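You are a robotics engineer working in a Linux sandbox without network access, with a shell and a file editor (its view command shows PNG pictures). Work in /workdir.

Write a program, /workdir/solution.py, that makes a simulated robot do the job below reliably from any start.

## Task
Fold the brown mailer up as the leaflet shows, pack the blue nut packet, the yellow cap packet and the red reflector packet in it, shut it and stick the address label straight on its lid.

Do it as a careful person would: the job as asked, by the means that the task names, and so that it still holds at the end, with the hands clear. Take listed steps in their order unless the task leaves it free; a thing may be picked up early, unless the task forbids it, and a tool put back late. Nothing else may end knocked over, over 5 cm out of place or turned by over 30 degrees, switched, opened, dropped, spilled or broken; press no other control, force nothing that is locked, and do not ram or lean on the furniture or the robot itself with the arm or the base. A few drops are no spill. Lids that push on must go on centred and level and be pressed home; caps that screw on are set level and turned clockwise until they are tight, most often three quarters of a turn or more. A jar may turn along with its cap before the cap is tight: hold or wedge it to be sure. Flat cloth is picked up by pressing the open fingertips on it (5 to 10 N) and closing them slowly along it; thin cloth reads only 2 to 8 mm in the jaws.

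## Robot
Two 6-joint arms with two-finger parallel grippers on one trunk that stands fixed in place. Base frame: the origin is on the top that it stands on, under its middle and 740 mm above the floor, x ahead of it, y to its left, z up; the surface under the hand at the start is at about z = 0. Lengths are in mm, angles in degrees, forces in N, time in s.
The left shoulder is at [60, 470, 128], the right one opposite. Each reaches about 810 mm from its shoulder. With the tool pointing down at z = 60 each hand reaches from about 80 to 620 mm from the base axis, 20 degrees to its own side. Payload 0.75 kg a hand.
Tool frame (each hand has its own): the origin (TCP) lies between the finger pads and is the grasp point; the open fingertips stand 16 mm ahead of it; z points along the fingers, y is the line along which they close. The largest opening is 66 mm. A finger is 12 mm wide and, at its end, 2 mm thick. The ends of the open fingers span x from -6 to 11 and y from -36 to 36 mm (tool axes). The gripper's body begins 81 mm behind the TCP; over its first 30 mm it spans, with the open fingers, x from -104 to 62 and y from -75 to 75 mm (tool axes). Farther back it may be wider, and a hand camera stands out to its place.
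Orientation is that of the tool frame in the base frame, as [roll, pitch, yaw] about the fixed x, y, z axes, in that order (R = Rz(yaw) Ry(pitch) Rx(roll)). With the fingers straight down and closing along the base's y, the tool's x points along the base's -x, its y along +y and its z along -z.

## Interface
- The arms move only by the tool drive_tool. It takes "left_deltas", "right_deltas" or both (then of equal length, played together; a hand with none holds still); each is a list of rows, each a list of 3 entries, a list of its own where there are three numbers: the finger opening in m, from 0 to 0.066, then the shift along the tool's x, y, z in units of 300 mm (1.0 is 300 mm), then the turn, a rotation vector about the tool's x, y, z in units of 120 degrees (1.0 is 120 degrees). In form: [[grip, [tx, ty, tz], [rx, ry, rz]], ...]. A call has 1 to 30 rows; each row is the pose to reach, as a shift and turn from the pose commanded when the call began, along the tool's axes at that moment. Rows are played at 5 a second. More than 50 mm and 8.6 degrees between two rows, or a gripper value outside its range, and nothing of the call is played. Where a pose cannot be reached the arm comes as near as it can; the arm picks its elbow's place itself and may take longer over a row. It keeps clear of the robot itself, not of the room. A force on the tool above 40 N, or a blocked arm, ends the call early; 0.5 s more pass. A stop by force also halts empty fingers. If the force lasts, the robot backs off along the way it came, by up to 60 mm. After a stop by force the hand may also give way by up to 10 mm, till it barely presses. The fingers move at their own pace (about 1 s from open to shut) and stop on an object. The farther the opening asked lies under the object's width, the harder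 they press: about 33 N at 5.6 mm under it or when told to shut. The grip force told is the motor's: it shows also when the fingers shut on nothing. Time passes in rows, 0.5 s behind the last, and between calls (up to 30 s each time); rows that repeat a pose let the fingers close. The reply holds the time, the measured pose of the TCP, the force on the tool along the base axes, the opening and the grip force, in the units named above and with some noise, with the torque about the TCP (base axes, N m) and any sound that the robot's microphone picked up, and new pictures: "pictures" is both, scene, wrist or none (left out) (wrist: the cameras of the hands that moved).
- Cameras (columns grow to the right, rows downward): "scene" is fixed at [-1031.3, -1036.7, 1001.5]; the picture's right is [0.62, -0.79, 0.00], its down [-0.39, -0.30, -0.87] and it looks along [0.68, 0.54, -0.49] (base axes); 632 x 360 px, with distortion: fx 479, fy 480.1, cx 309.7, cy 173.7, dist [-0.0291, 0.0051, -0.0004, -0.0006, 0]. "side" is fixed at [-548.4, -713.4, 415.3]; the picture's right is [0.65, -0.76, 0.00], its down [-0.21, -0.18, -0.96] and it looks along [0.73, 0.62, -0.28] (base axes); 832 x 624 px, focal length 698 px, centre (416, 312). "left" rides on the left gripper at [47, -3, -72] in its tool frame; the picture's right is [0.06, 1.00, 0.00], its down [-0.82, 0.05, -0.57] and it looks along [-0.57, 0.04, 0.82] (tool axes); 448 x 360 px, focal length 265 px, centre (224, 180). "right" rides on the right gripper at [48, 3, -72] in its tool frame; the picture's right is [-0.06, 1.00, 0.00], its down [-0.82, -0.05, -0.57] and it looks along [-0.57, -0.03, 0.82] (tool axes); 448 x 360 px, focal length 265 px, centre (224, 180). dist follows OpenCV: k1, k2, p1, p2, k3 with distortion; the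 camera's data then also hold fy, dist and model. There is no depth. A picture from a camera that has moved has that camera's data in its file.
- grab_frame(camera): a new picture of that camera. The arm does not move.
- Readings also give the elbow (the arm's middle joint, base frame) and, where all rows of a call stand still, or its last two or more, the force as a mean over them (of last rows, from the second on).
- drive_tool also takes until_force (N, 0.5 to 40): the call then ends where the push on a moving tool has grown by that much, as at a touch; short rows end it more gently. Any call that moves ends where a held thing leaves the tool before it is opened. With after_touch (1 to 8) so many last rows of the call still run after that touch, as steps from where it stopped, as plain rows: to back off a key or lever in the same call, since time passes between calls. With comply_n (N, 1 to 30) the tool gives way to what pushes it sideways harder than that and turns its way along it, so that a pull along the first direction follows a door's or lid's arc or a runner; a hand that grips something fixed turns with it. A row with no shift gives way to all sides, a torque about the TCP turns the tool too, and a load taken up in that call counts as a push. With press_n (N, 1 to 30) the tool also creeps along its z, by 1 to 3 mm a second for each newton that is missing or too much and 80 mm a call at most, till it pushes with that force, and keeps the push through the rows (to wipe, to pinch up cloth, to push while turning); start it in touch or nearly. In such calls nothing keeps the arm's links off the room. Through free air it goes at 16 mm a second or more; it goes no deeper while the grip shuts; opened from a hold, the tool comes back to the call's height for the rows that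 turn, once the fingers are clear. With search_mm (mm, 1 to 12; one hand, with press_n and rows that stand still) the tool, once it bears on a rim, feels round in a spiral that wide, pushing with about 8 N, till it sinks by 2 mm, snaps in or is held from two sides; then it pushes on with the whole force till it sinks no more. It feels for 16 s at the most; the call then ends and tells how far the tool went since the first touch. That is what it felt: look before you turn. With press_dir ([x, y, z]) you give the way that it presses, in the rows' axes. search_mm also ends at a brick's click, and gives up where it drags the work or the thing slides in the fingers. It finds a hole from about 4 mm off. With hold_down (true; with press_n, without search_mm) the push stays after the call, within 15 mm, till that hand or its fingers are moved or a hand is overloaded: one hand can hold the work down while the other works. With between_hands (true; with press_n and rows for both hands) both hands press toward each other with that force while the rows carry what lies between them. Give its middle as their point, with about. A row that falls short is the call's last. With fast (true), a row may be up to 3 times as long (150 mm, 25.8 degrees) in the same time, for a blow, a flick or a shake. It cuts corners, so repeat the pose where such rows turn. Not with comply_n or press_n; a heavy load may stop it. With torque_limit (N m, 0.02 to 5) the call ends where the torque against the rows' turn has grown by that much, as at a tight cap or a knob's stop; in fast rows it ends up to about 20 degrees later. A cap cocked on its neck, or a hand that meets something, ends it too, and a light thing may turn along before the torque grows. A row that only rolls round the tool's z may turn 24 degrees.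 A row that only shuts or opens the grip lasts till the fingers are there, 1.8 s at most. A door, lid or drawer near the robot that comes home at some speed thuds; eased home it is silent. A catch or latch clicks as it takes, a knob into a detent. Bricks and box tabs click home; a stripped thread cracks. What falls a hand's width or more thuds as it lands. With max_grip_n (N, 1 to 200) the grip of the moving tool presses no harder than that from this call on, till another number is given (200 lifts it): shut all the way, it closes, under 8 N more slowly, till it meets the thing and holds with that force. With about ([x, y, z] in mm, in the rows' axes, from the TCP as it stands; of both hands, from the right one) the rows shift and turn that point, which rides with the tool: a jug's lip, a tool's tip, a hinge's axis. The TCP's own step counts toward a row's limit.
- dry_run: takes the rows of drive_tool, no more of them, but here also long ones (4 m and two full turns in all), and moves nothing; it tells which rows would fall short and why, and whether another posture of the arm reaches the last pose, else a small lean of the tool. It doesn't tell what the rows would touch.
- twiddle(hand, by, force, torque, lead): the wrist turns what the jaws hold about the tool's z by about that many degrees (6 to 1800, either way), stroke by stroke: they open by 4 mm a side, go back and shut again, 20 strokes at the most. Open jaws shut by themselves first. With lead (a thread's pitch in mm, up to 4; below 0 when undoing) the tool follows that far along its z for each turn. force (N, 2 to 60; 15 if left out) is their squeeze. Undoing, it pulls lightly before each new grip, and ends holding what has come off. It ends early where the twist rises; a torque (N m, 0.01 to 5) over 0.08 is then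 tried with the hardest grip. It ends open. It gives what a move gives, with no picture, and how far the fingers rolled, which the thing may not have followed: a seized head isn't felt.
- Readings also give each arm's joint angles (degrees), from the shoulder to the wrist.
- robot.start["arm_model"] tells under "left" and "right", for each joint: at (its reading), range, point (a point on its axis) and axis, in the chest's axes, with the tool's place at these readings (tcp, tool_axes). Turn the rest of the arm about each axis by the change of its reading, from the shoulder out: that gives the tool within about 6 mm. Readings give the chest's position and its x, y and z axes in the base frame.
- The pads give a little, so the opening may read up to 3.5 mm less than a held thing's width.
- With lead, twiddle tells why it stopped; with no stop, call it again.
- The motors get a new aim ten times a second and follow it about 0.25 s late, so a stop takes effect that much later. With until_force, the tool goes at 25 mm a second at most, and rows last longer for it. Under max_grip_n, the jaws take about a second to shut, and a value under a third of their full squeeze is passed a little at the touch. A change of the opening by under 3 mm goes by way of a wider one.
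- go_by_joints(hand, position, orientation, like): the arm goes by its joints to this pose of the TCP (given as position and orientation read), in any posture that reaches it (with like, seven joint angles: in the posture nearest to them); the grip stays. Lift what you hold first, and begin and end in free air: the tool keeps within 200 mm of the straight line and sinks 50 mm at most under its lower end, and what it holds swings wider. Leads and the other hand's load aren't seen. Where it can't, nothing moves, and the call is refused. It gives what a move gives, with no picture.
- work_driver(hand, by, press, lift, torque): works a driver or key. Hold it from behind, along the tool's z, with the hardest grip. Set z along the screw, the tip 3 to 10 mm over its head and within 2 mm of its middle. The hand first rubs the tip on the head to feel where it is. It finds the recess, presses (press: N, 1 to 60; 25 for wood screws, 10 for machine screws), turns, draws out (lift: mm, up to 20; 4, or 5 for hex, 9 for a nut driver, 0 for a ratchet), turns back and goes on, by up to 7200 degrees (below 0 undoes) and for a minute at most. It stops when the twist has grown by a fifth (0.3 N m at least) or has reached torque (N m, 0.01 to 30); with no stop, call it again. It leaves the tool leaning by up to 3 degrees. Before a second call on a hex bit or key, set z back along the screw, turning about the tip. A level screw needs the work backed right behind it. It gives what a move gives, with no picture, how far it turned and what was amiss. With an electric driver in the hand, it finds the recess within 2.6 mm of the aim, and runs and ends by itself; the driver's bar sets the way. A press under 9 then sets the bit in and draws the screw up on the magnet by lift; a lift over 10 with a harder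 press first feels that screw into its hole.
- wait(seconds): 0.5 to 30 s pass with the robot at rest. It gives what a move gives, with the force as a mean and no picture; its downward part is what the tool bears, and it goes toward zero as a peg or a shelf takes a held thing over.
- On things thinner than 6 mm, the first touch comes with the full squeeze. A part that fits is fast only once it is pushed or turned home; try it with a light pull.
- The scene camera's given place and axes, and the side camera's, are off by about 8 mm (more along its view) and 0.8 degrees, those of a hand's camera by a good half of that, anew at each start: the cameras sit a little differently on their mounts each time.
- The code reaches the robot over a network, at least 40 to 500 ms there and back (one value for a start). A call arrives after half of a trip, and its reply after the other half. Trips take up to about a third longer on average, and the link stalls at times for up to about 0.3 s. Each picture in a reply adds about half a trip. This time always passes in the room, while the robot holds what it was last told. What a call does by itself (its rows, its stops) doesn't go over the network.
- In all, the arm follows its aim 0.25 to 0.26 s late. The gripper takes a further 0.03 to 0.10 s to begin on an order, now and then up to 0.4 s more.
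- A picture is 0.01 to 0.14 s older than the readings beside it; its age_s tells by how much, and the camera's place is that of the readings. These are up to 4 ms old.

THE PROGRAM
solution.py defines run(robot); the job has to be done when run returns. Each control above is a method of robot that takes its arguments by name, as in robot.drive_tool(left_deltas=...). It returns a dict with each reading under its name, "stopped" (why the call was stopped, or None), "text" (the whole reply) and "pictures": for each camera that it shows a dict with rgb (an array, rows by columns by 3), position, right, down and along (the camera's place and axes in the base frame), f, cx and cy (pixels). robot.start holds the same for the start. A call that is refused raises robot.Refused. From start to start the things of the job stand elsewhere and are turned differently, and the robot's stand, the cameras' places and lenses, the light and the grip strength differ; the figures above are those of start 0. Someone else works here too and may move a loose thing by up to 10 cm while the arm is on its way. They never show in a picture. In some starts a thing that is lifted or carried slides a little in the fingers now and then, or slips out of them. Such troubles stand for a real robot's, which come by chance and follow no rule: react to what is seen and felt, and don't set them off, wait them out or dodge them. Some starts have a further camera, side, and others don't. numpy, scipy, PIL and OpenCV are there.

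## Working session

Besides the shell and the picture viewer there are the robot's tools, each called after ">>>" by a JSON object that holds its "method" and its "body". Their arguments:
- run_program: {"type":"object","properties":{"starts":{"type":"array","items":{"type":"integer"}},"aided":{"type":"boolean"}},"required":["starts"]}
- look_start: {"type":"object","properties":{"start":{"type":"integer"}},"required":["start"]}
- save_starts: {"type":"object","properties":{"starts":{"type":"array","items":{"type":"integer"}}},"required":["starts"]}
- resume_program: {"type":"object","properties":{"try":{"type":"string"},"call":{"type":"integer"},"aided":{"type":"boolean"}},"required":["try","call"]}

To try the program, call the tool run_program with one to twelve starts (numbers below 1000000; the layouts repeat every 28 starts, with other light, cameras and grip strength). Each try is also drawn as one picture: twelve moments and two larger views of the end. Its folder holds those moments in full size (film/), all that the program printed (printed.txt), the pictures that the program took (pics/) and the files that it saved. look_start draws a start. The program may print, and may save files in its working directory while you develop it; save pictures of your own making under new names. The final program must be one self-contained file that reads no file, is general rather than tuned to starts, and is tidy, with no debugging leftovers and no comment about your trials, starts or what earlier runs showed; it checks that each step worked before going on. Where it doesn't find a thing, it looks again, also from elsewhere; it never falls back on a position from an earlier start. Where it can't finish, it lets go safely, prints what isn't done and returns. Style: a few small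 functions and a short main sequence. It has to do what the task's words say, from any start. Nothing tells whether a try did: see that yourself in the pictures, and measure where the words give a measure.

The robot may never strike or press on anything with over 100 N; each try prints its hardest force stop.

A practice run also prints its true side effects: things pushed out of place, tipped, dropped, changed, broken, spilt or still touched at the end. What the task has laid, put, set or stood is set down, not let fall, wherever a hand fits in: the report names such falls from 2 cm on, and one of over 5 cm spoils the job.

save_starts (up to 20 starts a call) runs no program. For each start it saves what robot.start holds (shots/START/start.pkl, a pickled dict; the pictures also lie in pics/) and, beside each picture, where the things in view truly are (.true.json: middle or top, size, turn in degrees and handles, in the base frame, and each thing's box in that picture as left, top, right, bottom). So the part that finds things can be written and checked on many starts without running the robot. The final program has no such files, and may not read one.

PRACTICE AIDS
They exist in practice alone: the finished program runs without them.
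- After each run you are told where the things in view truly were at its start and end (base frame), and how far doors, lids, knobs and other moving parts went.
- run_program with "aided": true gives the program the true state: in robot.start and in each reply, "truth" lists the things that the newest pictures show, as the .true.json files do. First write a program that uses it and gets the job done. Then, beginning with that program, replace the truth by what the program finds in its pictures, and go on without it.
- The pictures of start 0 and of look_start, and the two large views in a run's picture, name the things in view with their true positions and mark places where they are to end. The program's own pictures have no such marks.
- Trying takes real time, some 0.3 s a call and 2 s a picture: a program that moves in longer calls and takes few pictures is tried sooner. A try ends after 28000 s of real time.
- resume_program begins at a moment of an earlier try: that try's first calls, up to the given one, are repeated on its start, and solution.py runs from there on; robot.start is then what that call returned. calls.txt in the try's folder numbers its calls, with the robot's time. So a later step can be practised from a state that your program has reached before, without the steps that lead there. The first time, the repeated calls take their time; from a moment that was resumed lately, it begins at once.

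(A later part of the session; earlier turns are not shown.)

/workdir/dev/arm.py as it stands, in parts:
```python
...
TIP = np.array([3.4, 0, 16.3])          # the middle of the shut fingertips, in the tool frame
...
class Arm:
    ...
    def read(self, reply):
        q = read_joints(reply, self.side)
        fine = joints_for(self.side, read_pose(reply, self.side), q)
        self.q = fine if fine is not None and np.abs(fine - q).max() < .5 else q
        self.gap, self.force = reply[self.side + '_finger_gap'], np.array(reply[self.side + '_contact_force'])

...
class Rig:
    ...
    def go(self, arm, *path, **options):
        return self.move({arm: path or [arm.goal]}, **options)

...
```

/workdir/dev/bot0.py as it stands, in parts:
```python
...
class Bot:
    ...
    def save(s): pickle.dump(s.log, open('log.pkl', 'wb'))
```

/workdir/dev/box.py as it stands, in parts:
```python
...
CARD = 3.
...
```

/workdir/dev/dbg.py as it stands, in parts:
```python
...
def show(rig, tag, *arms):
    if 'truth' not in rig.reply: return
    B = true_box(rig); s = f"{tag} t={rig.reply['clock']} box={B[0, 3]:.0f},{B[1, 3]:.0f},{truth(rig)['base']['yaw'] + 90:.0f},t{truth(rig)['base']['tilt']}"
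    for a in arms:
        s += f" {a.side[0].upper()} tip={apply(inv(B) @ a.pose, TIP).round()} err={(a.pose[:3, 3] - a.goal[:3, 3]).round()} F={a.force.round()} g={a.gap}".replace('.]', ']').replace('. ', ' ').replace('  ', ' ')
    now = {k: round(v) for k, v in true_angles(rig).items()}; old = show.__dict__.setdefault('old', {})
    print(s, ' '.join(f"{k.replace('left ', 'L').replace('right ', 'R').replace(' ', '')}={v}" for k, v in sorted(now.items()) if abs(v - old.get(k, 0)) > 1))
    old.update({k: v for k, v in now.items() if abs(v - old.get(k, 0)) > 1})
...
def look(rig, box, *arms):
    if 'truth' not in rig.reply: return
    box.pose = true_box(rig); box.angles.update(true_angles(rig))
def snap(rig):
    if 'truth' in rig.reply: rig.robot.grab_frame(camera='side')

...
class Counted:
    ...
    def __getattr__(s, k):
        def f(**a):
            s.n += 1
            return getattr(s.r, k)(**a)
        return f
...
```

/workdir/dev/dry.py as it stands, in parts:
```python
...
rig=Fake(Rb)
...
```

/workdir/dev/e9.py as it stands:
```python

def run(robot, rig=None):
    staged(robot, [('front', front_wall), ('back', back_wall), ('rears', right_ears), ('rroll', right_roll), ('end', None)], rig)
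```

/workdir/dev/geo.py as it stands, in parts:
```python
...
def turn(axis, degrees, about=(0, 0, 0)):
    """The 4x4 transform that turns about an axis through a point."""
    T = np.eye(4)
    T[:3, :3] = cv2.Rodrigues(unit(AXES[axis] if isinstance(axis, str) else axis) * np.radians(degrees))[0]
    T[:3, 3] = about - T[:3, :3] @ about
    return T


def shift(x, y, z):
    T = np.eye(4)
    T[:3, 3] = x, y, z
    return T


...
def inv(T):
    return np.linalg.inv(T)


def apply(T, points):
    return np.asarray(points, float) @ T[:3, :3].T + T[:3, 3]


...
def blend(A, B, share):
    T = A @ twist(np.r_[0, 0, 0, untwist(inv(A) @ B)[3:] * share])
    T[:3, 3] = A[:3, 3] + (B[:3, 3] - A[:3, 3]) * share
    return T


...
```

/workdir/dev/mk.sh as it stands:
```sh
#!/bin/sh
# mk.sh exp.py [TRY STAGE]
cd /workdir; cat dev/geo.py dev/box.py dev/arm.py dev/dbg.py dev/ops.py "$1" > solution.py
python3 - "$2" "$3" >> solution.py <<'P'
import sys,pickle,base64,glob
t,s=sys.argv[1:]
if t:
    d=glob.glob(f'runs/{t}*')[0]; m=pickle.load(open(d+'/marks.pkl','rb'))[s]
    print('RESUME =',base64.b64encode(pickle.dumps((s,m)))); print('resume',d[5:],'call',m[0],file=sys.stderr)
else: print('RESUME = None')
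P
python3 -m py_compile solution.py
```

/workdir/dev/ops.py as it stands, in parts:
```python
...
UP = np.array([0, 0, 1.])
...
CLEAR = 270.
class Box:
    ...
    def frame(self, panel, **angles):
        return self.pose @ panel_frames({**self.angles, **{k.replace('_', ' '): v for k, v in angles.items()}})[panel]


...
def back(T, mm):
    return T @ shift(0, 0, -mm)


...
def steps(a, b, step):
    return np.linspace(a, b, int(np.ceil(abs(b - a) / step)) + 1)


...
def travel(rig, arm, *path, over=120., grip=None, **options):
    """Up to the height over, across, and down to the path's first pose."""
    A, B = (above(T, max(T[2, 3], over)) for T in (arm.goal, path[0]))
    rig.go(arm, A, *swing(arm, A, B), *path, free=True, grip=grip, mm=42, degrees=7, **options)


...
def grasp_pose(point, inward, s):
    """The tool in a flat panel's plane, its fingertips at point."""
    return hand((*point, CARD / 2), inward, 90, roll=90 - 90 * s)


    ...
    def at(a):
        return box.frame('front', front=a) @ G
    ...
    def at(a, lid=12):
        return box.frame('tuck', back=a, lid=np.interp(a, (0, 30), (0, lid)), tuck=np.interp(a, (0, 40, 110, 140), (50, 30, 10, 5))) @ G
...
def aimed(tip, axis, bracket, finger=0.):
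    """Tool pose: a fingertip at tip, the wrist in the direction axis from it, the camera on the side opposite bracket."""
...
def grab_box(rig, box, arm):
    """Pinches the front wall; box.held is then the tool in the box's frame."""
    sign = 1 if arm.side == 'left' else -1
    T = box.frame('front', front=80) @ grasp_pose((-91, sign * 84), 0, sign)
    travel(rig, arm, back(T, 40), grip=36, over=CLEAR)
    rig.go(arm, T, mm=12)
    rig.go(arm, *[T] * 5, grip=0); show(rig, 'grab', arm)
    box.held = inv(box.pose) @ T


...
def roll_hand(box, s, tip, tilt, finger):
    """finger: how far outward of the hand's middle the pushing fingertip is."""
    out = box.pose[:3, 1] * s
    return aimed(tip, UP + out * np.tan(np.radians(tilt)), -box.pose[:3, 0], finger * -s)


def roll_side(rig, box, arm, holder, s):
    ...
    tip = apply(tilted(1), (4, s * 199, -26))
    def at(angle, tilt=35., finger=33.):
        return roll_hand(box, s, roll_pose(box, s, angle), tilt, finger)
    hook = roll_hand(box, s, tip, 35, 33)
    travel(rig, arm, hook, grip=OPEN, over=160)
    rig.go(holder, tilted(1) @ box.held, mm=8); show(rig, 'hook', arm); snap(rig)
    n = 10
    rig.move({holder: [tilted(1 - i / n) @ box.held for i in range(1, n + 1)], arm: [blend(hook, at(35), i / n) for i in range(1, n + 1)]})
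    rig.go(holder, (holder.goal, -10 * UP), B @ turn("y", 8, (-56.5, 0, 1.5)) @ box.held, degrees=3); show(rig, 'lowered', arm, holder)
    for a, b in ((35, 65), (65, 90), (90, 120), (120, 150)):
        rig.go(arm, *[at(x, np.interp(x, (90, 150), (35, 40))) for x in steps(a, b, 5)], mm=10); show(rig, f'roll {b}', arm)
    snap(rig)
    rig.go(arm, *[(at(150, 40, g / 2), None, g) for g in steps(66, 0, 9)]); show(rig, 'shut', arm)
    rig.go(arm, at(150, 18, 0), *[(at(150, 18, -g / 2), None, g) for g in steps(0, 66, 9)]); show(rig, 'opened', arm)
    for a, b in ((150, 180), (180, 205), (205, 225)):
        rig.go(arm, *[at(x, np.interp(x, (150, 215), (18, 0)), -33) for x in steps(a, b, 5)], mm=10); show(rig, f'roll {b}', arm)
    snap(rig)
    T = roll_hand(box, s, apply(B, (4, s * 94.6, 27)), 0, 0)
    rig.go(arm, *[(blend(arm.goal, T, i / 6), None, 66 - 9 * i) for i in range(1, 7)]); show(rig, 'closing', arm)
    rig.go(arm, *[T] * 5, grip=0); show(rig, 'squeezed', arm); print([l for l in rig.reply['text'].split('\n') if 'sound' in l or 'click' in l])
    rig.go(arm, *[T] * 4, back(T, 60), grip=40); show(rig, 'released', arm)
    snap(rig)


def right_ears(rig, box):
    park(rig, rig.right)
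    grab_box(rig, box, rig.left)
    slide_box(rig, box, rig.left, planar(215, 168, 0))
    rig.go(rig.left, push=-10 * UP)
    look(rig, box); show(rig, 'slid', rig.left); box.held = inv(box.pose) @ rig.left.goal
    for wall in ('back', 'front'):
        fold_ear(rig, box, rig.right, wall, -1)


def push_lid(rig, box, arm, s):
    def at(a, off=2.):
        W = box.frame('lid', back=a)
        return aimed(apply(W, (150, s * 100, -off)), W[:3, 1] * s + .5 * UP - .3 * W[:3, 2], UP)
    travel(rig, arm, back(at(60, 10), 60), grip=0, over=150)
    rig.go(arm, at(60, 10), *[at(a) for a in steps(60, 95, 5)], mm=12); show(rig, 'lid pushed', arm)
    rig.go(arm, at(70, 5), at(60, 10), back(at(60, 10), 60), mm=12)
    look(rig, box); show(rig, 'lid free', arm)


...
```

```bash
cd /workdir && sed -i 's/(-8, s \* np.interp(angle, (90, 200, 270)/(4, s * np.interp(angle, (90, 200, 270)/; s/tilted(1), (-8, s \* 199/tilted(1), (4, s * 199/; s/apply(B, (-8, s \* 94.6, 27))/apply(B, (4, s * 94.6, 27))/; s/turn(.y., 11, (-56.5/turn("y", 8, (-56.5/' dev/ops.py && sh dev/mk.sh dev/e9.py; python3 dev/dry.py | tail -14; sh dev/mk.sh dev/e9.py 028 rroll
```

```text
push_lid:667<right_roll:672 {'R:rail/feeder': 14, 'R:cam/feeder': 3}
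roll_side:626<right_roll:673 {'R:cam/feeder': 3}
travel:445<roll_side:631 {'R:cam/feeder': 12, 'R:f-/right wing': 3, 'R:rail/feeder': 7, 'R:f+/feeder': 5}
roll_side:632<right_roll:673 {'R:rail/feeder': 7, 'R:f+/feeder': 5}
roll_side:634<right_roll:673 {'R:rail/feeder': 8, 'R:f+/feeder': 6}
roll_side:637<right_roll:673 {'LR:bracket/f-': 16}
roll_side:637<right_roll:673 {'LR:bracket/f-': 15}
roll_side:640<right_roll:673 {'LR:bracket/rail': 12}
roll_side:642<right_roll:673 {'LR:bracket/rail': 8, 'LR:bracket/f-': 14}
roll_side:642<right_roll:673 {'LR:bracket/rail': 7, 'LR:bracket/f-': 14}
roll_side:646<right_roll:673 {'LR:bracket/rail': 7}
[]
roll_side:647<right_roll:673 {'LR:bracket/rail': 7, 'LR:bracket/f-': 17, 'rq': '[  74   49   36    0   84 -106]..[  74   50   47    0   95 -106]'}
calls 88 sim s 194.8resume 028_start0 call 75
```

>>> {"method": "resume_program", "body": {"try": "028_start0", "call": 75, "aided": true}}

```text
start 0: the program ran to its end; ended at 242 s after 24 calls; force stops 0; side effects: spares box front is still touched; picture: runs/030_start0/film.png
truly, at the start (base frame, mm): brown mailer middle [102.0, 191.0, 2.0], turned -83.0 degrees; blue nut packet middle [17.0, -185.0, 20.0], turned 3.0 degrees; brown mailer inside top [106.0, 192.0, 3.0], turned -83.0 degrees; yellow cap packet middle [28.0, -265.0, 20.0], turned 7.0 degrees; red reflector packet middle [120.0, -217.0, 20.0], turned -83.0 degrees; address label middle [217.0, -209.0, 87.0], turned -85.0 degrees; brown mailer right lid wing middle [284.0, 103.0, 2.0], turned to 0.0 degrees (shut 90.0, open 0.0); brown mailer right back ear middle [200.0, 82.0, 2.0], turned to 0.0 degrees (shut 90.0, open 0.0); brown mailer right inner wall middle [124.0, -1.0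, 2.0], turned to 0.0 degrees (shut 90.0, open 0.0); label feeder middle [260.0, -206.0, 49.0], turned -85.0 degrees; brown mailer right wall top middle [120.0, 31.0, 2.0], turned to 0.0 degrees (shut 90.0, open 0.0); brown mailer right outer wall middle [116.0, 64.0, 2.0], turned to -0.0 degrees (shut 90.0, open 0.0); brown mailer lid middle [271.0, 211.0, 2.0], turned to -0.0 degrees (shut 90.0, open 0.0); mailer leaflet middle [520.0, 153.0, 133.0], turned -94.0 degrees; brown mailer back wall middle [187.0, 201.0, 2.0], turned to -0.0 degrees (shut 90.0, open 0.0); brown mailer tuck flap middle [351.0, 220.0, 2.0], turned to -0.0 degrees (shut 90.0, open 0.0)
truly, at the end (base frame, mm): brown mailer middle [218.0, 169.0, 2.0], turned -90.0 degrees; blue nut packet middle [17.0, -185.0, 20.0], turned 3.0 degrees; brown mailer inside top [222.0, 169.0, 3.0], turned -90.0 degrees; yellow cap packet middle [28.0, -265.0, 20.0], turned 7.0 degrees; red reflector packet middle [120.0, -217.0, 20.0], turned -83.0 degrees; address label middle [217.0, -209.0, 87.0], turned -85.0 degrees; brown mailer right inner wall middle [218.0, 56.0, 72.0], turned to 60.4 degrees (shut 90.0, open 0.0); brown mailer left front ear middle [160.0, 289.0, 30.0], turned to -1.5 degrees (shut 90.0, open 0.0); brown mailer right wall top middle [217.0, 33.0, 51.0], turned to 30.8 degrees (shut 90.0, open 0.0); brown mailer right front ear middle [185.0, 72.0, 31.0], turned to 85.1 degrees (shut 90.0, open 0.0); brown mailer front wall middle [160.0, 169.0, 31.0], turned to 88.0 degrees (shut 90.0, open 0.0); brown mailer right outer wall middle [218.0, 52.0, 25.0], turned to 51.5 degrees (shut 90.0, open 0.0); brown mailer right lid wing middle [304.0, 60.0, 112.0], turned to 1.4 degrees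 (shut 90.0, open 0.0); brown mailer left outer wall middle [218.0, 297.0, 2.0], turned to 0.7 degrees (shut 90.0, open 0.0); brown mailer lid middle [305.0, 169.0, 111.0], turned to 1.7 degrees (shut 90.0, open 0.0); brown mailer left back ear middle [283.0, 289.0, 28.0], turned to -1.0 degrees (shut 90.0, open 0.0)
truly, parts that move: brown mailer right lid wing turns from 90 (shut) to 0 (open) degrees: 0 at the start, 0 to 3.1 on the way, 1.4 at the end; brown mailer right back ear turns from 90 (shut) to 0 (open) degrees: 0 at the start, 0 to 99.3 on the way, 81.2 at the end; brown mailer right inner wall turns from 90 (shut) to 0 (open) degrees: 0 at the start, 0 to 110.9 on the way, 60.4 at the end; brown mailer right wall top turns from 90 (shut) to 0 (open) degrees: 0 at the start, -0.4 to 61.2 on the way, 30.8 at the end; brown mailer right outer wall turns from 90 (shut) to 0 (open) degrees: -0 at the start, -0 to 90.5 on the way, 51.5 at the end; brown mailer lid turns from 90 (shut) to 0 (open) degrees: -0 at the start, -0 to 2.5 on the way, 1.7 at the end; brown mailer back wall turns from 90 (shut) to 0 (open) degrees: -0 at the start, -0 to 92.4 on the way, 73.4 at the end; brown mailer tuck flap turns from 90 (shut) to 0 (open) degrees: -0 at the start, -0 to -0 on the way, -0 at the end
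== rroll 75
lid pushed t=192.8 box=218,170,1,t2 R tip=[ 54 -98 89] err=[ 1 -0 -5] F=[ 2 4 -1] g=0.0 back=92 front=81 Lfrontear=-2 lid=2 Rbackear=81 Rfrontear=84 Rwing=3
lid free t=195.9 box=218,170,1,t0 R tip=[ 130 -153  91] err=[-0 -1 -6] F=[ 3 2 -3] g=0.0 back=76
tilted t=199.2 box=218,209,1,t10 L tip=[-63 86 56] err=[-0 -1 0] F=[ 0 -2 0] g=1.9 back=74 front=75 Linner=2 Louter=2
hook t=206.9 box=219,176,1,t10 R tip=[  2 -177  56] err=[-1 0 -2] F=[ 0 -1 1] g=66.0 
lowered t=212.5 box=221,172,1,t0 R tip=[  1 -158  76] err=[ 0 1 -1] F=[-1 -3 -1] g=66.0 L tip=[-59 81 37] err=[ 1 -2 1] F=[0 2 7] g=1.9 front=88 Rinner=7 Router=30 Rtop=8 Rwing=1
roll 65 t=214.8 box=221,172,1,t0 R tip=[  1 -120 110] err=[ 0 -2 -1] F=[-2 -4 -0] g=66.0 Rfrontear=86 Router=57
roll 90 t=216.9 box=221,172,1,t0 R tip=[ 2 -77 122] err=[ 1 -1 -0] F=[-1 -5 -1] g=66.0 Rbackear=87 Rfrontear=89 Router=83
roll 120 t=219.1 box=221,172,1,t0 R tip=[ 2 -56 120] err=[ 1 -1 0] F=[-1 -6 -1] g=66.0 Rbackear=91 Rinner=11 Router=90 Rtop=13
roll 150 t=221.4 box=222,172,2,t0 R tip=[ 1 -40 109] err=[ 2 -1 1] F=[-1 -6 2] g=66.0 Rbackear=94 Rinner=13 Rtop=41
shut t=224.7 box=222,172,2,t0 R tip=[ 1 -63 89] err=[2 2 2] F=[2 5 3] g=0.0 back=72 Rbackear=92 Rinner=11 Rtop=46
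opened t=228.2 box=222,172,2,t0 R tip=[ -0 -95 78] err=[2 1 1] F=[3 5 2] g=65.8 Rbackear=90 Router=88 Rtop=48
roll 180 t=230.5 box=222,172,2,t0 R tip=[ 0 -87 66] err=[1 1 4] F=[-2 -4 2] g=65.8 Rbackear=99 Rinner=19 Router=90 Rtop=61
roll 205 t=232.6 box=222,172,2,t0 R tip=[ -0 -89 53] err=[1 2 5] F=[-2 -6 3] g=65.8 Rinner=51 Rtop=55
roll 225 t=234.4 box=222,172,2,t0 R tip=[ -0 -95 44] err=[1 3 5] F=[2 8 6] g=65.8 Rbackear=93 Rinner=80 Rtop=46
closing t=237.0 box=217,168,-1,t0 R tip=[ 2 -87 40] err=[-6 5 13] F=[ -4 -10 16] g=26.4 Rbackear=89 Rinner=106 Rtop=35
squeezed t=238.9 box=217,168,-1,t0 R tip=[ 2 -87 40] err=[-6 5 13] F=[-4 -9 17] g=25.7 Rinner=111 Rtop=31
[]
released t=241.3 box=218,169,0,t0 R tip=[ 3 -94 87] err=[-2 -0 -0] F=[-2 -7 -0] g=40.6 Rbackear=81 Rfrontear=85 Rinner=62 Router=53
== end 99
```

```bash
cd /workdir
python3 - <<'P'
s=open('dev/ops.py').read()
a=s.index("def push_lid"); 
s=s[:a]+'''def release(rig, arm, mm=50, gap=30):
    rig.go(arm, (arm.goal, 0 * UP), *[(arm.goal, None, gap)] * 3, back(arm.goal, mm))


def grab_lid(rig, box, arm):
    sign = 1 if arm.side == 'left' else -1
    F = box.frame('lid', back=72)
    T = F @ aimed((127, sign * 76, CARD / 2), (.27, sign, 0), (1, 0, 0))
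    travel(rig, arm, back(T, 80), grip=56, over=170)
    rig.go(arm, T, mm=15)
    rig.go(arm, *[T] * 6, grip=0); show(rig, 'grab', arm)
    box.held = inv(box.pose) @ T


def right_roll(rig, box):
    release(rig, rig.left)
    look(rig, box)
    grab_lid(rig, box, rig.left)
    roll_side(rig, box, rig.right, rig.left, -1)
'''
s=s.replace('''B @ turn("y", 8, (-56.5, 0, 1.5)) @ box.held''','''B @ turn("y", -22, (56.5, 0, 1.5)) @ box.held''').replace("(holder.goal, -10 * UP), B @","(holder.goal, -8 * UP), B @")
s=s.replace("(4, s *","(-10, s *")
open('dev/ops.py','w').write(s)
P
sh dev/mk.sh dev/e9.py; python3 dev/dry.py | tail -12; sh dev/mk.sh dev/e9.py 028 rroll
```

```text
fold_ear:600<right_ears:658 {'LR:bracket/bracket': 18, 'rq': '[ 67  25  72 -29  17 -38]..[ 78  40 101  36  44  13]'}
fold_ear:601<right_ears:658 {'R:cam/feeder': 13}
fold_ear:597<right_ears:658 {'R:rail/block': 9}
fold_ear:599<right_ears:658 {'LR:bracket/bracket': 19}
fold_ear:599<right_ears:658 {'LR:bracket/bracket': 20}
fold_ear:599<right_ears:658 {'LR:bracket/bracket': 13}
travel:445<grab_lid:669 {'L:f+/left wing': -1}
travel:445<roll_side:631 {'R:rail/feeder': 7, 'R:f+/feeder': 5}
roll_side:634<right_roll:679 {'R:rail/feeder': 8, 'R:f+/feeder': 6}
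roll_side:635<right_roll:679 {'lq': '[ -5   9 142 -92  74 140]..[ -4  15 153 -84  77 167]'}
[]
calls 89 sim s 195.70000000000002resume 028_start0 call 75
```

```bash
cd /workdir && sed -i 's/back(T, 80), grip=56, over=170/back(T, 80), grip=56, over=230/' dev/ops.py; sh dev/mk.sh dev/e9.py; python3 dev/dry.py | tail -6; sh dev/mk.sh dev/e9.py 028 rroll
```

```text
fold_ear:599<right_ears:658 {'LR:bracket/bracket': 13}
travel:445<roll_side:631 {'R:rail/feeder': 7, 'R:f+/feeder': 5}
roll_side:634<right_roll:679 {'R:rail/feeder': 8, 'R:f+/feeder': 6}
roll_side:635<right_roll:679 {'lq': '[ -5   9 142 -92  74 140]..[ -4  15 153 -84  77 167]'}
[]
calls 89 sim s 196.3resume 028_start0 call 75
```

>>> {"method": "resume_program", "body": {"try": "028_start0", "call": 75, "aided": true}}

```text
start 0: the program ran to its end; ended at 247 s after 26 calls; force stops 0; side effects: spares box lid is still touched; picture: runs/031_start0/film.png
truly, at the start (base frame, mm): brown mailer middle [102.0, 191.0, 2.0], turned -83.0 degrees; blue nut packet middle [17.0, -185.0, 20.0], turned 3.0 degrees; brown mailer inside top [106.0, 192.0, 3.0], turned -83.0 degrees; yellow cap packet middle [28.0, -265.0, 20.0], turned 7.0 degrees; red reflector packet middle [120.0, -217.0, 20.0], turned -83.0 degrees; address label middle [217.0, -209.0, 87.0], turned -85.0 degrees; brown mailer right lid wing middle [284.0, 103.0, 2.0], turned to 0.0 degrees (shut 90.0, open 0.0); brown mailer right back ear middle [200.0, 82.0, 2.0], turned to 0.0 degrees (shut 90.0, open 0.0); brown mailer right inner wall middle [124.0, -1.0, 2.0], turned to 0.0 degrees (shut 90.0, open 0.0); label feeder middle [260.0, -206.0, 49.0], turned -85.0 degrees; brown mailer right wall top middle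 [120.0, 31.0, 2.0], turned to 0.0 degrees (shut 90.0, open 0.0); brown mailer right outer wall middle [116.0, 64.0, 2.0], turned to -0.0 degrees (shut 90.0, open 0.0); brown mailer lid middle [271.0, 211.0, 2.0], turned to -0.0 degrees (shut 90.0, open 0.0); mailer leaflet middle [520.0, 153.0, 133.0], turned -94.0 degrees; brown mailer back wall middle [187.0, 201.0, 2.0], turned to -0.0 degrees (shut 90.0, open 0.0); brown mailer tuck flap middle [351.0, 220.0, 2.0], turned to -0.0 degrees (shut 90.0, open 0.0)
truly, at the end (base frame, mm): brown mailer middle [217.0, 171.0, 2.0], turned -87.0 degrees; blue nut packet middle [17.0, -185.0, 20.0], turned 3.0 degrees; brown mailer inside top [221.0, 171.0, 3.0], turned -87.0 degrees; yellow cap packet middle [28.0, -265.0, 20.0], turned 7.0 degrees; red reflector packet middle [120.0, -217.0, 20.0], turned -83.0 degrees; address label middle [217.0, -209.0, 87.0], turned -85.0 degrees; brown mailer right inner wall middle [223.0, 62.0, 68.0], turned to 62.9 degrees (shut 90.0, open 0.0); brown mailer left lid wing middle [260.0, 282.0, 116.0], turned to 0.2 degrees (shut 90.0, open 0.0); brown mailer left back ear middle [266.0, 294.0, 30.0], turned to -1.0 degrees (shut 90.0, open 0.0); brown mailer right wall top middle [224.0, 36.0, 51.0], turned to 38.4 degrees (shut 90.0, open 0.0); brown mailer right front ear middle [185.0, 72.0, 34.0], turned to 84.3 degrees (shut 90.0, open 0.0); brown mailer right lid wing middle [273.0, 65.0, 116.0], turned to -1.5 degrees (shut 90.0, open 0.0); brown mailer right outer wall middle [223.0, 54.0, 25.0], turned to 51.4 degrees (shut 90.0, open 0.0); brown mailer lid middle [267.0, 174.0, 115.0], turned to 4.4 degrees (shut 90.0, open 0.0); brown mailer back wall middle [273.0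, 174.0, 31.0], turned to 91.1 degrees (shut 90.0, open 0.0); brown mailer left outer wall middle [209.0, 299.0, 2.0], turned to 0.7 degrees (shut 90.0, open 0.0)
truly, parts that move: brown mailer right lid wing turns from 90 (shut) to 0 (open) degrees: 0 at the start, -9.5 to 0.5 on the way, -1.5 at the end; brown mailer right back ear turns from 90 (shut) to 0 (open) degrees: 0 at the start, 0 to 90 on the way, 87.5 at the end; brown mailer right inner wall turns from 90 (shut) to 0 (open) degrees: 0 at the start, -11.1 to 116.7 on the way, 62.9 at the end; brown mailer right wall top turns from 90 (shut) to 0 (open) degrees: 0 at the start, -9 to 71.1 on the way, 38.4 at the end; brown mailer right outer wall turns from 90 (shut) to 0 (open) degrees: -0 at the start, -0 to 90.5 on the way, 51.4 at the end; brown mailer lid turns from 90 (shut) to 0 (open) degrees: -0 at the start, -0 to 10.1 on the way, 4.4 at the end; brown mailer back wall turns from 90 (shut) to 0 (open) degrees: -0 at the start, -0 to 91.1 on the way, 91.1 at the end; brown mailer tuck flap turns from 90 (shut) to 0 (open) degrees: -0 at the start, -0 to 20.1 on the way, 20.1 at the end
== rroll 75
grab t=200.2 box=211,170,2,t0 L tip=[84 74 68] err=[-1 -1 -0] F=[-1 0 4] g=1.9 back=66 lid=7 Rbackear=81 Rfrontear=84
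tilted t=203.1 box=219,208,2,t9 L tip=[77 85 90] err=[1 0 0] F=[-2 -0 2] g=1.9 back=69 Louter=2 lid=2
hook t=210.5 box=217,174,2,t9 R tip=[ -8 -175  56] err=[ 1 -0 -2] F=[ 1 -0 2] g=65.8 
lowered t=216.9 box=215,170,2,t1 R tip=[ -9 -157  75] err=[-2 -1 -2] F=[-0 -3 -1] g=66.0 L tip=[56 76 74] err=[ 2 -0 2] F=[ 3 -1 10] g=1.9 back=89 lid=7 Rinner=7 Router=28 Rtop=8
roll 65 t=219.2 box=215,170,2,t1 R tip=[ -8 -118 110] err=[-1 -1 -1] F=[-3 -6 0] g=65.8 Router=57
roll 90 t=221.3 box=216,180,0,t7 R tip=[ 5 -98 112] err=[ 10 -13 -10] F=[ -4 -24  1] g=66.0 lid=10 Rbackear=89 Rfrontear=87 Rinner=-11 Router=79 Rtop=-9 Rwing=-10
roll 120 t=223.5 box=216,175,1,t0 R tip=[ -6 -61 118] err=[ 1 -2 -2] F=[-1 -7 -0] g=66.0 lid=6 Rfrontear=90 Rinner=8 Router=90 Rtop=11 Rwing=-1
roll 150 t=225.8 box=216,175,1,t0 R tip=[ -6 -44 109] err=[ 2 -0 0] F=[-2 -6 2] g=65.8 Rfrontear=92 Rinner=13 Rtop=38 tuck=20
shut t=229.0 box=216,175,1,t0 R tip=[ -6 -67 89] err=[1 1 1] F=[2 4 1] g=0.0 Rfrontear=90 Rinner=11 Rtop=42
opened t=232.5 box=216,175,1,t0 R tip=[ -6 -99 77] err=[ 0 1 -1] F=[2 5 2] g=66.0 Rtop=45
roll 180 t=234.8 box=216,175,1,t0 R tip=[ -6 -93 67] err=[ 1 -1 5] F=[-2 -8 4] g=66.0 Rfrontear=94 Rinner=14 Rtop=63 Rwing=-3
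roll 205 t=236.9 box=217,175,2,t0 R tip=[ -8 -92 60] err=[ 1 2 11] F=[-4 -9 8] g=66.0 lid=3 Rfrontear=96 Rinner=23 Rtop=71 Rwing=-5
roll 225 t=238.8 box=217,174,2,t0 R tip=[ -9 -98 42] err=[0 2 3] F=[2 8 4] g=66.0 lid=5 Rfrontear=93 Rinner=59 Rwing=-2
closing t=241.4 box=217,171,3,t0 R tip=[-12 -94 33] err=[-1 1 6] F=[-1 -6 12] g=12.0 Rfrontear=90 Rinner=106 Rtop=67
squeezed t=243.5 box=217,171,3,t0 R tip=[-13 -96 26] err=[-2 -0 -1] F=[-1 -6 3] g=8.2 back=91 Rinner=117 Rtop=63
[]
released t=246.0 box=217,171,3,t0 R tip=[-13 -96 78] err=[-2 -0 -9] F=[-1 -2 -2] g=40.1 Rfrontear=85 Rinner=64 Router=54 Rtop=39
== end 101
```

```bash
cd /workdir
python3 - <<'P'
s=open('dev/ops.py').read()
s=s.replace('''    rig.go(holder, (holder.goal, -8 * UP), B @ turn("y", -22, (56.5, 0, 1.5)) @ box.held, degrees=3); show(rig, 'lowered', arm, holder)''','''    rig.go(holder, push=-8 * UP); show(rig, 'lowered', arm, holder)''')
a=s.index("    for a, b in ((150, 180), (180, 205), (205, 225)):"); b=s.index("def right_ears")
s=s[:a]+'''    rig.go(holder, B @ turn("y", -20, (56.5, 0, 1.5)) @ box.held, degrees=3); show(rig, 'upright', holder)
    for a, b in ((150, 180), (180, 205), (205, 225)):
        rig.go(arm, *[at(x, np.interp(x, (150, 215), (18, 0)), -33) for x in steps(a, b, 5)], mm=10); show(rig, f'roll {b}', arm)
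    snap(rig)


def seat(rig, box):
    arm, holder, s = rig.right, rig.left, -1
    look(rig, box); B = box.pose
    T = roll_hand(box, s, apply(B, (-10, s * 94.6, 30)), 0, 0)
    rig.go(arm, *[(blend(arm.goal, T, i / 6), None, 66 - 9 * i) for i in range(1, 7)]); show(rig, 'closing', arm)
    for g in (11, 10):
        rig.go(arm, T, T, T, grip=g); show(rig, f'grip {g}', arm)
        rig.go(arm, shift(0, 0, -6) @ T, mm=2); show(rig, 'down', arm); T = arm.goal
    for f in (10, 20):
        rig.go(arm, push=-f * UP); show(rig, f'press {f}', arm)
    rig.go(arm, (T, -8 * UP), T, T, T, grip=0); show(rig, 'squeezed', arm)
    rig.go(arm, T @ turn('x', 8, TIP), degrees=2); show(rig, 'rolled', arm)
    rig.go(arm, T @ turn('x', -8, TIP), degrees=2); show(rig, 'rolled', arm)
    rig.go(arm, T, degrees=2); snap(rig)
    print(rig.reply.keys())


'''+s[b:]
open('dev/ops.py','w').write(s)
s=open('dev/dbg.py').read()
s=s.replace("""            return getattr(s.r, k)(**a)""","""            r = getattr(s.r, k)(**a)
            for l in r['text'].split('\\n'):
                if re.search('sound|click|hear|thud|microphone', l): print('SOUND', s.n, l[:150])
            return r""")
open('dev/dbg.py','w').write(s)
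s=open('dev/e9.py').read()
s=s.replace("('end', None)","('seat', seat), ('end', None)")
open('dev/e9.py','w').write(s)
P
sh dev/mk.sh dev/e9.py 028 rroll
```

```text
resume 028_start0 call 75
```

>>> {"method": "resume_program", "body": {"try": "028_start0", "call": 75, "aided": true}}

```text
start 0: the program ran to its end; ended at 260 s after 35 calls; force stops 1, the hardest at 44 N; side effects: spares box lid is still touched; spares box right side is still touched; spares box right inner is still touched; picture: runs/032_start0/film.png
truly, at the start (base frame, mm): brown mailer middle [102.0, 191.0, 2.0], turned -83.0 degrees; blue nut packet middle [17.0, -185.0, 20.0], turned 3.0 degrees; brown mailer inside top [106.0, 192.0, 3.0], turned -83.0 degrees; yellow cap packet middle [28.0, -265.0, 20.0], turned 7.0 degrees; red reflector packet middle [120.0, -217.0, 20.0], turned -83.0 degrees; address label middle [217.0, -209.0, 87.0], turned -85.0 degrees; brown mailer right lid wing middle [284.0, 103.0, 2.0], turned to 0.0 degrees (shut 90.0, open 0.0); brown mailer right back ear middle [200.0, 82.0, 2.0], turned to 0.0 degrees (shut 90.0, open 0.0); brown mailer right inner wall middle [124.0, -1.0, 2.0], turned to 0.0 degrees (shut 90.0, open 0.0); label feeder middle [260.0, -206.0, 49.0], turned -85.0 degrees; brown mailer right wall top middle [120.0, 31.0, 2.0], turned to 0.0 degrees (shut 90.0, open 0.0); brown mailer right outer wall middle [116.0, 64.0, 2.0], turned to -0.0 degrees (shut 90.0, open 0.0); brown mailer lid middle [271.0, 211.0, 2.0], turned to -0.0 degrees (shut 90.0, open 0.0); mailer leaflet middle [520.0, 153.0, 133.0], turned -94.0 degrees; brown mailer back wall middle [187.0, 201.0, 2.0], turned to -0.0 degrees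 (shut 90.0, open 0.0); brown mailer tuck flap middle [351.0, 220.0, 2.0], turned to -0.0 degrees (shut 90.0, open 0.0)
truly, at the end (base frame, mm): brown mailer middle [218.0, 175.0, 2.0], turned -89.0 degrees; blue nut packet middle [17.0, -185.0, 20.0], turned 3.0 degrees; brown mailer inside top [222.0, 176.0, 3.0], turned -89.0 degrees; yellow cap packet middle [28.0, -265.0, 20.0], turned 7.0 degrees; red reflector packet middle [120.0, -217.0, 20.0], turned -83.0 degrees; address label middle [217.0, -209.0, 87.0], turned -85.0 degrees; brown mailer right wall top middle [220.0, 81.0, 62.0], turned to 58.1 degrees (shut 90.0, open 0.0); brown mailer right inner wall middle [220.0, 83.0, 35.0], turned to 121.3 degrees (shut 90.0, open 0.0); brown mailer right outer wall middle [221.0, 77.0, 31.0], turned to 90.5 degrees (shut 90.0, open 0.0); brown mailer right front ear middle [184.0, 80.0, 33.0], turned to 90.0 degrees (shut 90.0, open 0.0); brown mailer left lid wing middle [269.0, 285.0, 116.0], turned to 0.2 degrees (shut 90.0, open 0.0); brown mailer left back ear middle [273.0, 297.0, 30.0], turned to -1.0 degrees (shut 90.0, open 0.0); brown mailer right lid wing middle [274.0, 68.0, 116.0], turned to 0.5 degrees (shut 90.0, open 0.0); brown mailer lid middle [272.0, 177.0, 115.0], turned to 4.1 degrees (shut 90.0, open 0.0); brown mailer back wall middle [275.0, 177.0, 31.0], turned to 89.5 degrees (shut 90.0, open 0.0); brown mailer left outer wall middle [215.0, 303.0, 2.0], turned to 0.8 degrees (shut 90.0, open 0.0)
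truly, parts that move: brown mailer right lid wing turns from 90 (shut) to 0 (open) degrees: 0 at the start, 0 to 0.5 on the way, 0.5 at the end; brown mailer right back ear turns from 90 (shut) to 0 (open) degrees: 0 at the start, 0 to 106.5 on the way, 89.9 at the end; brown mailer right inner wall turns from 90 (shut) to 0 (open) degrees: 0 at the start, 0 to 123.9 on the way, 121.3 at the end; brown mailer right wall top turns from 90 (shut) to 0 (open) degrees: 0 at the start, -0.4 to 62.8 on the way, 58.1 at the end; brown mailer right outer wall turns from 90 (shut) to 0 (open) degrees: -0 at the start, -0 to 95.8 on the way, 90.5 at the end; brown mailer lid turns from 90 (shut) to 0 (open) degrees: -0 at the start, -0 to 8 on the way, 4.1 at the end; brown mailer back wall turns from 90 (shut) to 0 (open) degrees: -0 at the start, -0 to 89.5 on the way, 89.5 at the end; brown mailer tuck flap turns from 90 (shut) to 0 (open) degrees: -0 at the start, -0 to -0 on the way, -0 at the end
8 Rbackear=106 Rfrontear=124 Rinner=13 Router=96 Rtop=32
shut t=227.1 box=215,172,2,t0 R tip=[ -9 -63 89] err=[-2 2 2] F=[2 4 2] g=0.0 front=74 Rbackear=103 Rfrontear=105 Router=94 Rtop=36
opened t=230.6 box=215,172,2,t0 R tip=[ -8 -95 77] err=[-1 1 -0] F=[2 5 3] g=66.0 Rfrontear=101 Rinner=11 Rtop=40
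upright t=232.9 box=215,172,2,t0 L tip=[60 74 73] err=[3 0 1] F=[ 4 -1 8] g=1.9 back=86 lid=8 Rfrontear=96 Router=91 Rtop=44
roll 180 t=235.2 box=215,172,2,t0 R tip=[ -7 -90 64] err=[-0 -1 2] F=[-2 -5 2] g=66.0 Rbackear=91 Rfrontear=99 Rinner=18 Rtop=63
roll 205 t=237.3 box=215,172,2,t0 R tip=[ -7 -90 52] err=[-0 1 4] F=[-1 -8 2] g=65.8 Rinner=50 Rtop=58
roll 225 t=239.2 box=215,172,2,t0 R tip=[ -7 -97 43] err=[-0 2 4] F=[1 7 5] g=66.0 Rfrontear=94 Rinner=77 Rtop=51
== seat 98
closing t=241.8 box=215,170,3,t0 R tip=[-12 -89 41] err=[-1 3 11] F=[ -4 -12 10] g=21.8 lid=6 Rbackear=89 Rfrontear=89 Rinner=107 Router=89 Rtop=40
grip 11 t=243.2 box=215,170,3,t0 R tip=[-12 -89 41] err=[-1 3 11] F=[ -3 -13 11] g=21.1 back=88 Rinner=111 Rtop=37
down t=244.7 box=215,170,3,t0 R tip=[-12 -90 41] err=[-1 2 17] F=[-2 -5 21] g=20.2 Rinner=113
grip 10 t=246.2 box=215,171,3,t0 R tip=[-12 -91 41] err=[-1 2 17] F=[-2 -6 21] g=19.4 
down t=247.6 box=215,171,3,t0 R tip=[-12 -90 41] err=[-1 3 23] F=[-2 -7 26] g=19.0 Rfrontear=91 Rinner=115
press 10 t=249.1 box=215,171,3,t0 R tip=[-12 -91 40] err=[-1 2 22] F=[-2 -9 37] g=18.0 Rtop=40
stopped in row 3 (right hand): the force on the tool passed its limit at 44 N (the readings are from after the stop); the commanded pose is now the measured one
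press 20 t=250.5 box=215,171,3,t0 R tip=[-12 -92 39] err=[0 0 0] F=[-2 -5 -2] g=15.4 Rfrontear=89 Rinner=117 Rtop=44
squeezed t=252.4 box=216,173,2,t0 R tip=[-11 -93 39] err=[-0 2 21] F=[ -4 -13 20] g=14.2 Rtop=47
rolled t=254.6 box=217,173,2,t0 R tip=[-12 -94 37] err=[ 0 1 19] F=[-1 -5 15] g=10.8 lid=4 Rinner=124
rolled t=257.3 box=218,175,1,t0 R tip=[-10 -95 35] err=[ 1 2 17] F=[ -2 -11 16] g=8.9 back=90 Rinner=121 Rtop=59
dict_keys(['stopped', 'text', 'clock', 'left_position', 'left_orientation', 'left_contact_force', 'left_torque', 'left_finger_gap', 'left_gripper_force', 'left_joint angles', 'left_elbow', 'right_position', 'right_orientation', 'right_contact_force', 'right_torque', 'right_finger_gap', 'right_gripper_force', 'right_joint angles', 'right_elbow', "right joints allow a turn about the tool's z of", 'chest position', 'chest axes', 'stops so far', 'truth', 'pictures'])
== end 110
```

```bash
cd /workdir && cut -c1-220 runs/032_start0/printed.txt | head -12; python3 -c "
from PIL import Image
import glob
fs=sorted(glob.glob('runs/032_start0/pics/*_side.png'))[-3:]
W=Image.new('RGB',(1500,500))
for i,f in enumerate(fs): W.paste(Image.open(f).crop((290,250,420,380)).resize((500,500),Image.LANCZOS),(i*500,0))
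W.save('pics/m.png')"
```

```text
== rroll 75
grab t=200.0 box=212,170,2,t0 L tip=[83 74 68] err=[-1 -2 -1] F=[ 1 -0 3] g=1.9 back=66 lid=6 Rbackear=81 Rfrontear=84
tilted t=202.9 box=219,208,2,t9 L tip=[77 84 90] err=[ 1 -0 -0] F=[-2 -0 1] g=1.9 back=70 Louter=2 lid=2
hook t=210.3 box=219,174,2,t9 R tip=[ -9 -176  57] err=[ 2 -1 -1] F=[1 0 2] g=65.8 
lowered t=215.0 box=215,172,1,t5 R tip=[ -5 -160  74] err=[-1 -2 -3] F=[-1 -4 -1] g=66.0 L tip=[81 75 69] err=[ 2 0 -0] F=[ 3 0 12] g=1.9 back=73 lid=5 Rinner=7 Router=25 Rtop=8
roll 65 t=217.3 box=215,172,2,t2 R tip=[ -7 -121 110] err=[-0 -3 -2] F=[-2 -5 -1] g=66.0 back=70 Router=55
roll 90 t=219.4 box=216,172,2,t1 R tip=[ -9 -77 121] err=[-1 -2 -2] F=[-1 -6 0] g=65.8 back=68 Rbackear=86 Rfrontear=88 Router=83
roll 120 t=221.6 box=216,171,2,t1 R tip=[ -9 -55 120] err=[-1 -1 -1] F=[-2 -6 0] g=66.0 Rbackear=98 Rfrontear=106 Rinner=9 Router=93 Rtop=11
roll 150 t=223.9 box=216,172,2,t0 R tip=[-10 -39 110] err=[-2 0 1] F=[-2 -4 1] g=66.0 front=78 Rbackear=106 Rfrontear=124 Rinner=13 Router=96 Rtop=32
shut t=227.1 box=215,172,2,t0 R tip=[ -9 -63 89] err=[-2 2 2] F=[2 4 2] g=0.0 front=74 Rbackear=103 Rfrontear=105 Router=94 Rtop=36
opened t=230.6 box=215,172,2,t0 R tip=[ -8 -95 77] err=[-1 1 -0] F=[2 5 3] g=66.0 Rfrontear=101 Rinner=11 Rtop=40
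upright t=232.9 box=215,172,2,t0 L tip=[60 74 73] err=[3 0 1] F=[ 4 -1 8] g=1.9 back=86 lid=8 Rfrontear=96 Router=91 Rtop=44
```

View /workdir/pics/m.png

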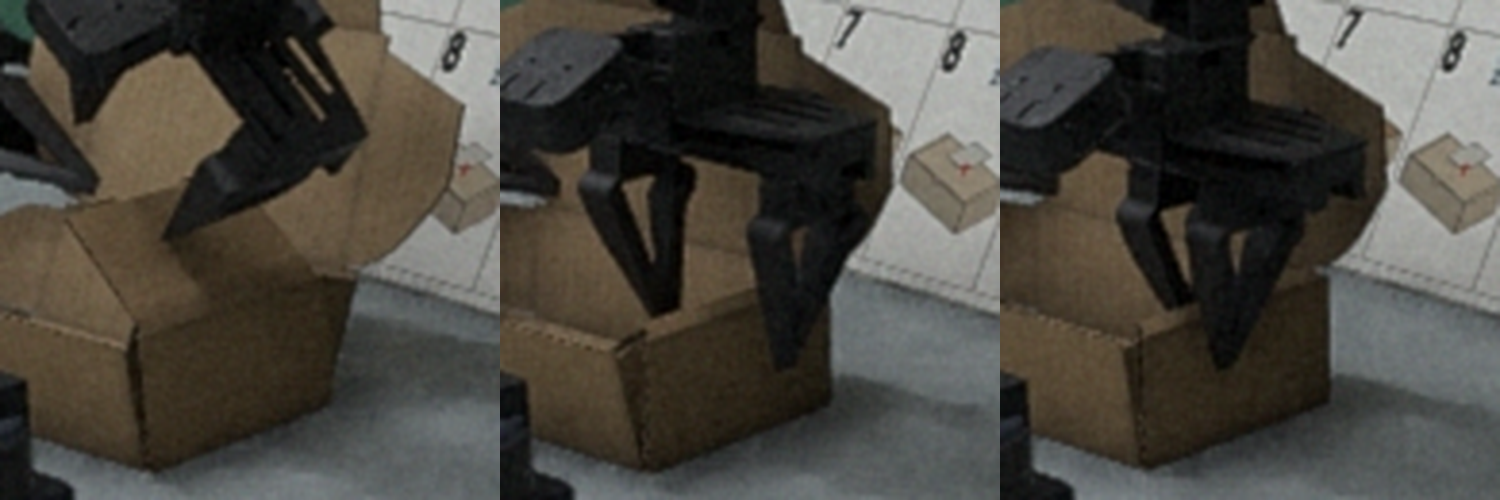

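```bash
cd /workdir
python3 - <<'P'
s=open('dev/ops.py').read()
s=s.replace('''    rig.go(holder, B @ turn("y", -20, (56.5, 0, 1.5)) @ box.held, degrees=3); show(rig, 'upright', holder)
''','')
s=s.replace('''    for a, b in ((35, 65), (65, 90), (90, 120), (120, 150)):
''','''    for a, b in ((35, 65), (65, 92), (92, 120), (120, 150)):
        if a == 92:
            rig.go(holder, B @ turn("y", -19, (56.5, 0, 1.5)) @ box.held, degrees=3); show(rig, 'upright', holder)
''')
s=s.replace("(-10, s *","(-15, s *")
s=s.replace('''    F = box.frame('lid', back=72)
    T = F @ aimed((127, sign * 76, CARD / 2), (.27, sign, 0), (1, 0, 0))''','''    F = box.frame('back', back=72)
    T = F @ aimed((103, sign * 76, CARD / 2), (.42, sign, 0), (1, 0, 0))''')
s=s.replace('''grasp_pose((-91, sign * 84), 0, sign)
    travel(rig, arm, back(T, 40), grip=36, over=CLEAR)''','''grasp_pose((-89, sign * 72), -20 * sign, sign)
    travel(rig, arm, back(T, 45), grip=36, over=CLEAR)''')
a=s.index("def seat("); b=s.index("def right_ears")
s=s[:a]+'''def seat(rig, box):
    arm, holder, s = rig.right, rig.left, -1
    look(rig, box); B = box.pose
    T = roll_hand(box, s, apply(B, (-15, s * 94.6, 28)), 0, 0)
    rig.go(arm, *[(blend(arm.goal, T, i / 6), None, 66 - 9 * i) for i in range(1, 7)]); show(rig, 'closing', arm)
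    rig.go(arm, *[T] * 5, grip=0); show(rig, 'squeezed', arm)
    rig.go(arm, *[T] * 3, max_grip_n=14); show(rig, 'eased', arm)
    release(rig, holder, 80); show(rig, 'let go', arm); snap(rig)
    look(rig, box)
    grab_box(rig, box, holder)
    rig.go(holder, (holder.goal, -6 * UP), box.pose @ turn("y", 13, (-56.5, 0, 1.5)) @ box.held, degrees=2); snap(rig); show(rig, 'front up', arm, holder)


def seat2(rig, box):
    arm, holder, s = rig.right, rig.left, -1
    T = arm.goal
    for k in (4, 8, 12):
        rig.go(arm, shift(0, 0, -k) @ T, mm=2); show(rig, 'down', arm)
    T = arm.goal
    rig.go(arm, T @ turn('x', 8, TIP), degrees=2); show(rig, 'rolled', arm)
    rig.go(arm, T @ turn('x', -8, TIP), degrees=2); show(rig, 'rolled', arm)
    rig.go(arm, T, degrees=2); snap(rig)
    rig.go(arm, *[T] * 4, back(T, 60), grip=40); show(rig, 'released', arm)


'''+s[b:]
open('dev/ops.py','w').write(s)
s=open('dev/e9.py').read()
s=s.replace("('end', None)","('seat2', seat2), ('end', None)")
open('dev/e9.py','w').write(s)
P
sh dev/mk.sh dev/e9.py; python3 dev/dry.py | tail -14; sh dev/mk.sh dev/e9.py 028 rroll
```

```text
travel:448<fold_ear:599 {'R:f+/right wing': 3, 'R:f-/right wing': 4}
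fold_ear:600<right_ears:683 {'R:motor/feeder': 10}
fold_ear:602<right_ears:683 {'R:motor/feeder': 11}
fold_ear:602<right_ears:683 {'rq': '[ 61  25  95 -12  17 -53]..[ 74  27 102  55  27   4]'}
fold_ear:603<right_ears:683 {'rq': '[ 67  25  72 -29  17 -38]..[ 78  40 101  36  44  13]'}
fold_ear:604<right_ears:683 {'R:cam/feeder': 13}
fold_ear:600<right_ears:683 {'R:rail/block': 9}
fold_ear:602<right_ears:683 {'LR:bracket/bracket': 19}
travel:448<roll_side:634 {'R:rail/feeder': 7, 'R:f+/feeder': 5}
roll_side:637<right_roll:704 {'R:rail/feeder': 8, 'R:f+/feeder': 6}
seat2:671<staged:390 {'rq': '[  75   43   29   -2   70 -105]..[  77   60   62    2   98 -104]'}
seat2:672<staged:390 {'rq': '[  76   49   36   -1   80 -104]..[  76   56   51   -0   93 -104]'}
seat2:673<staged:390 {'LR:bracket/rail': 21}
calls 102 sim s 217.20000000000002resume 028_start0 call 75
```

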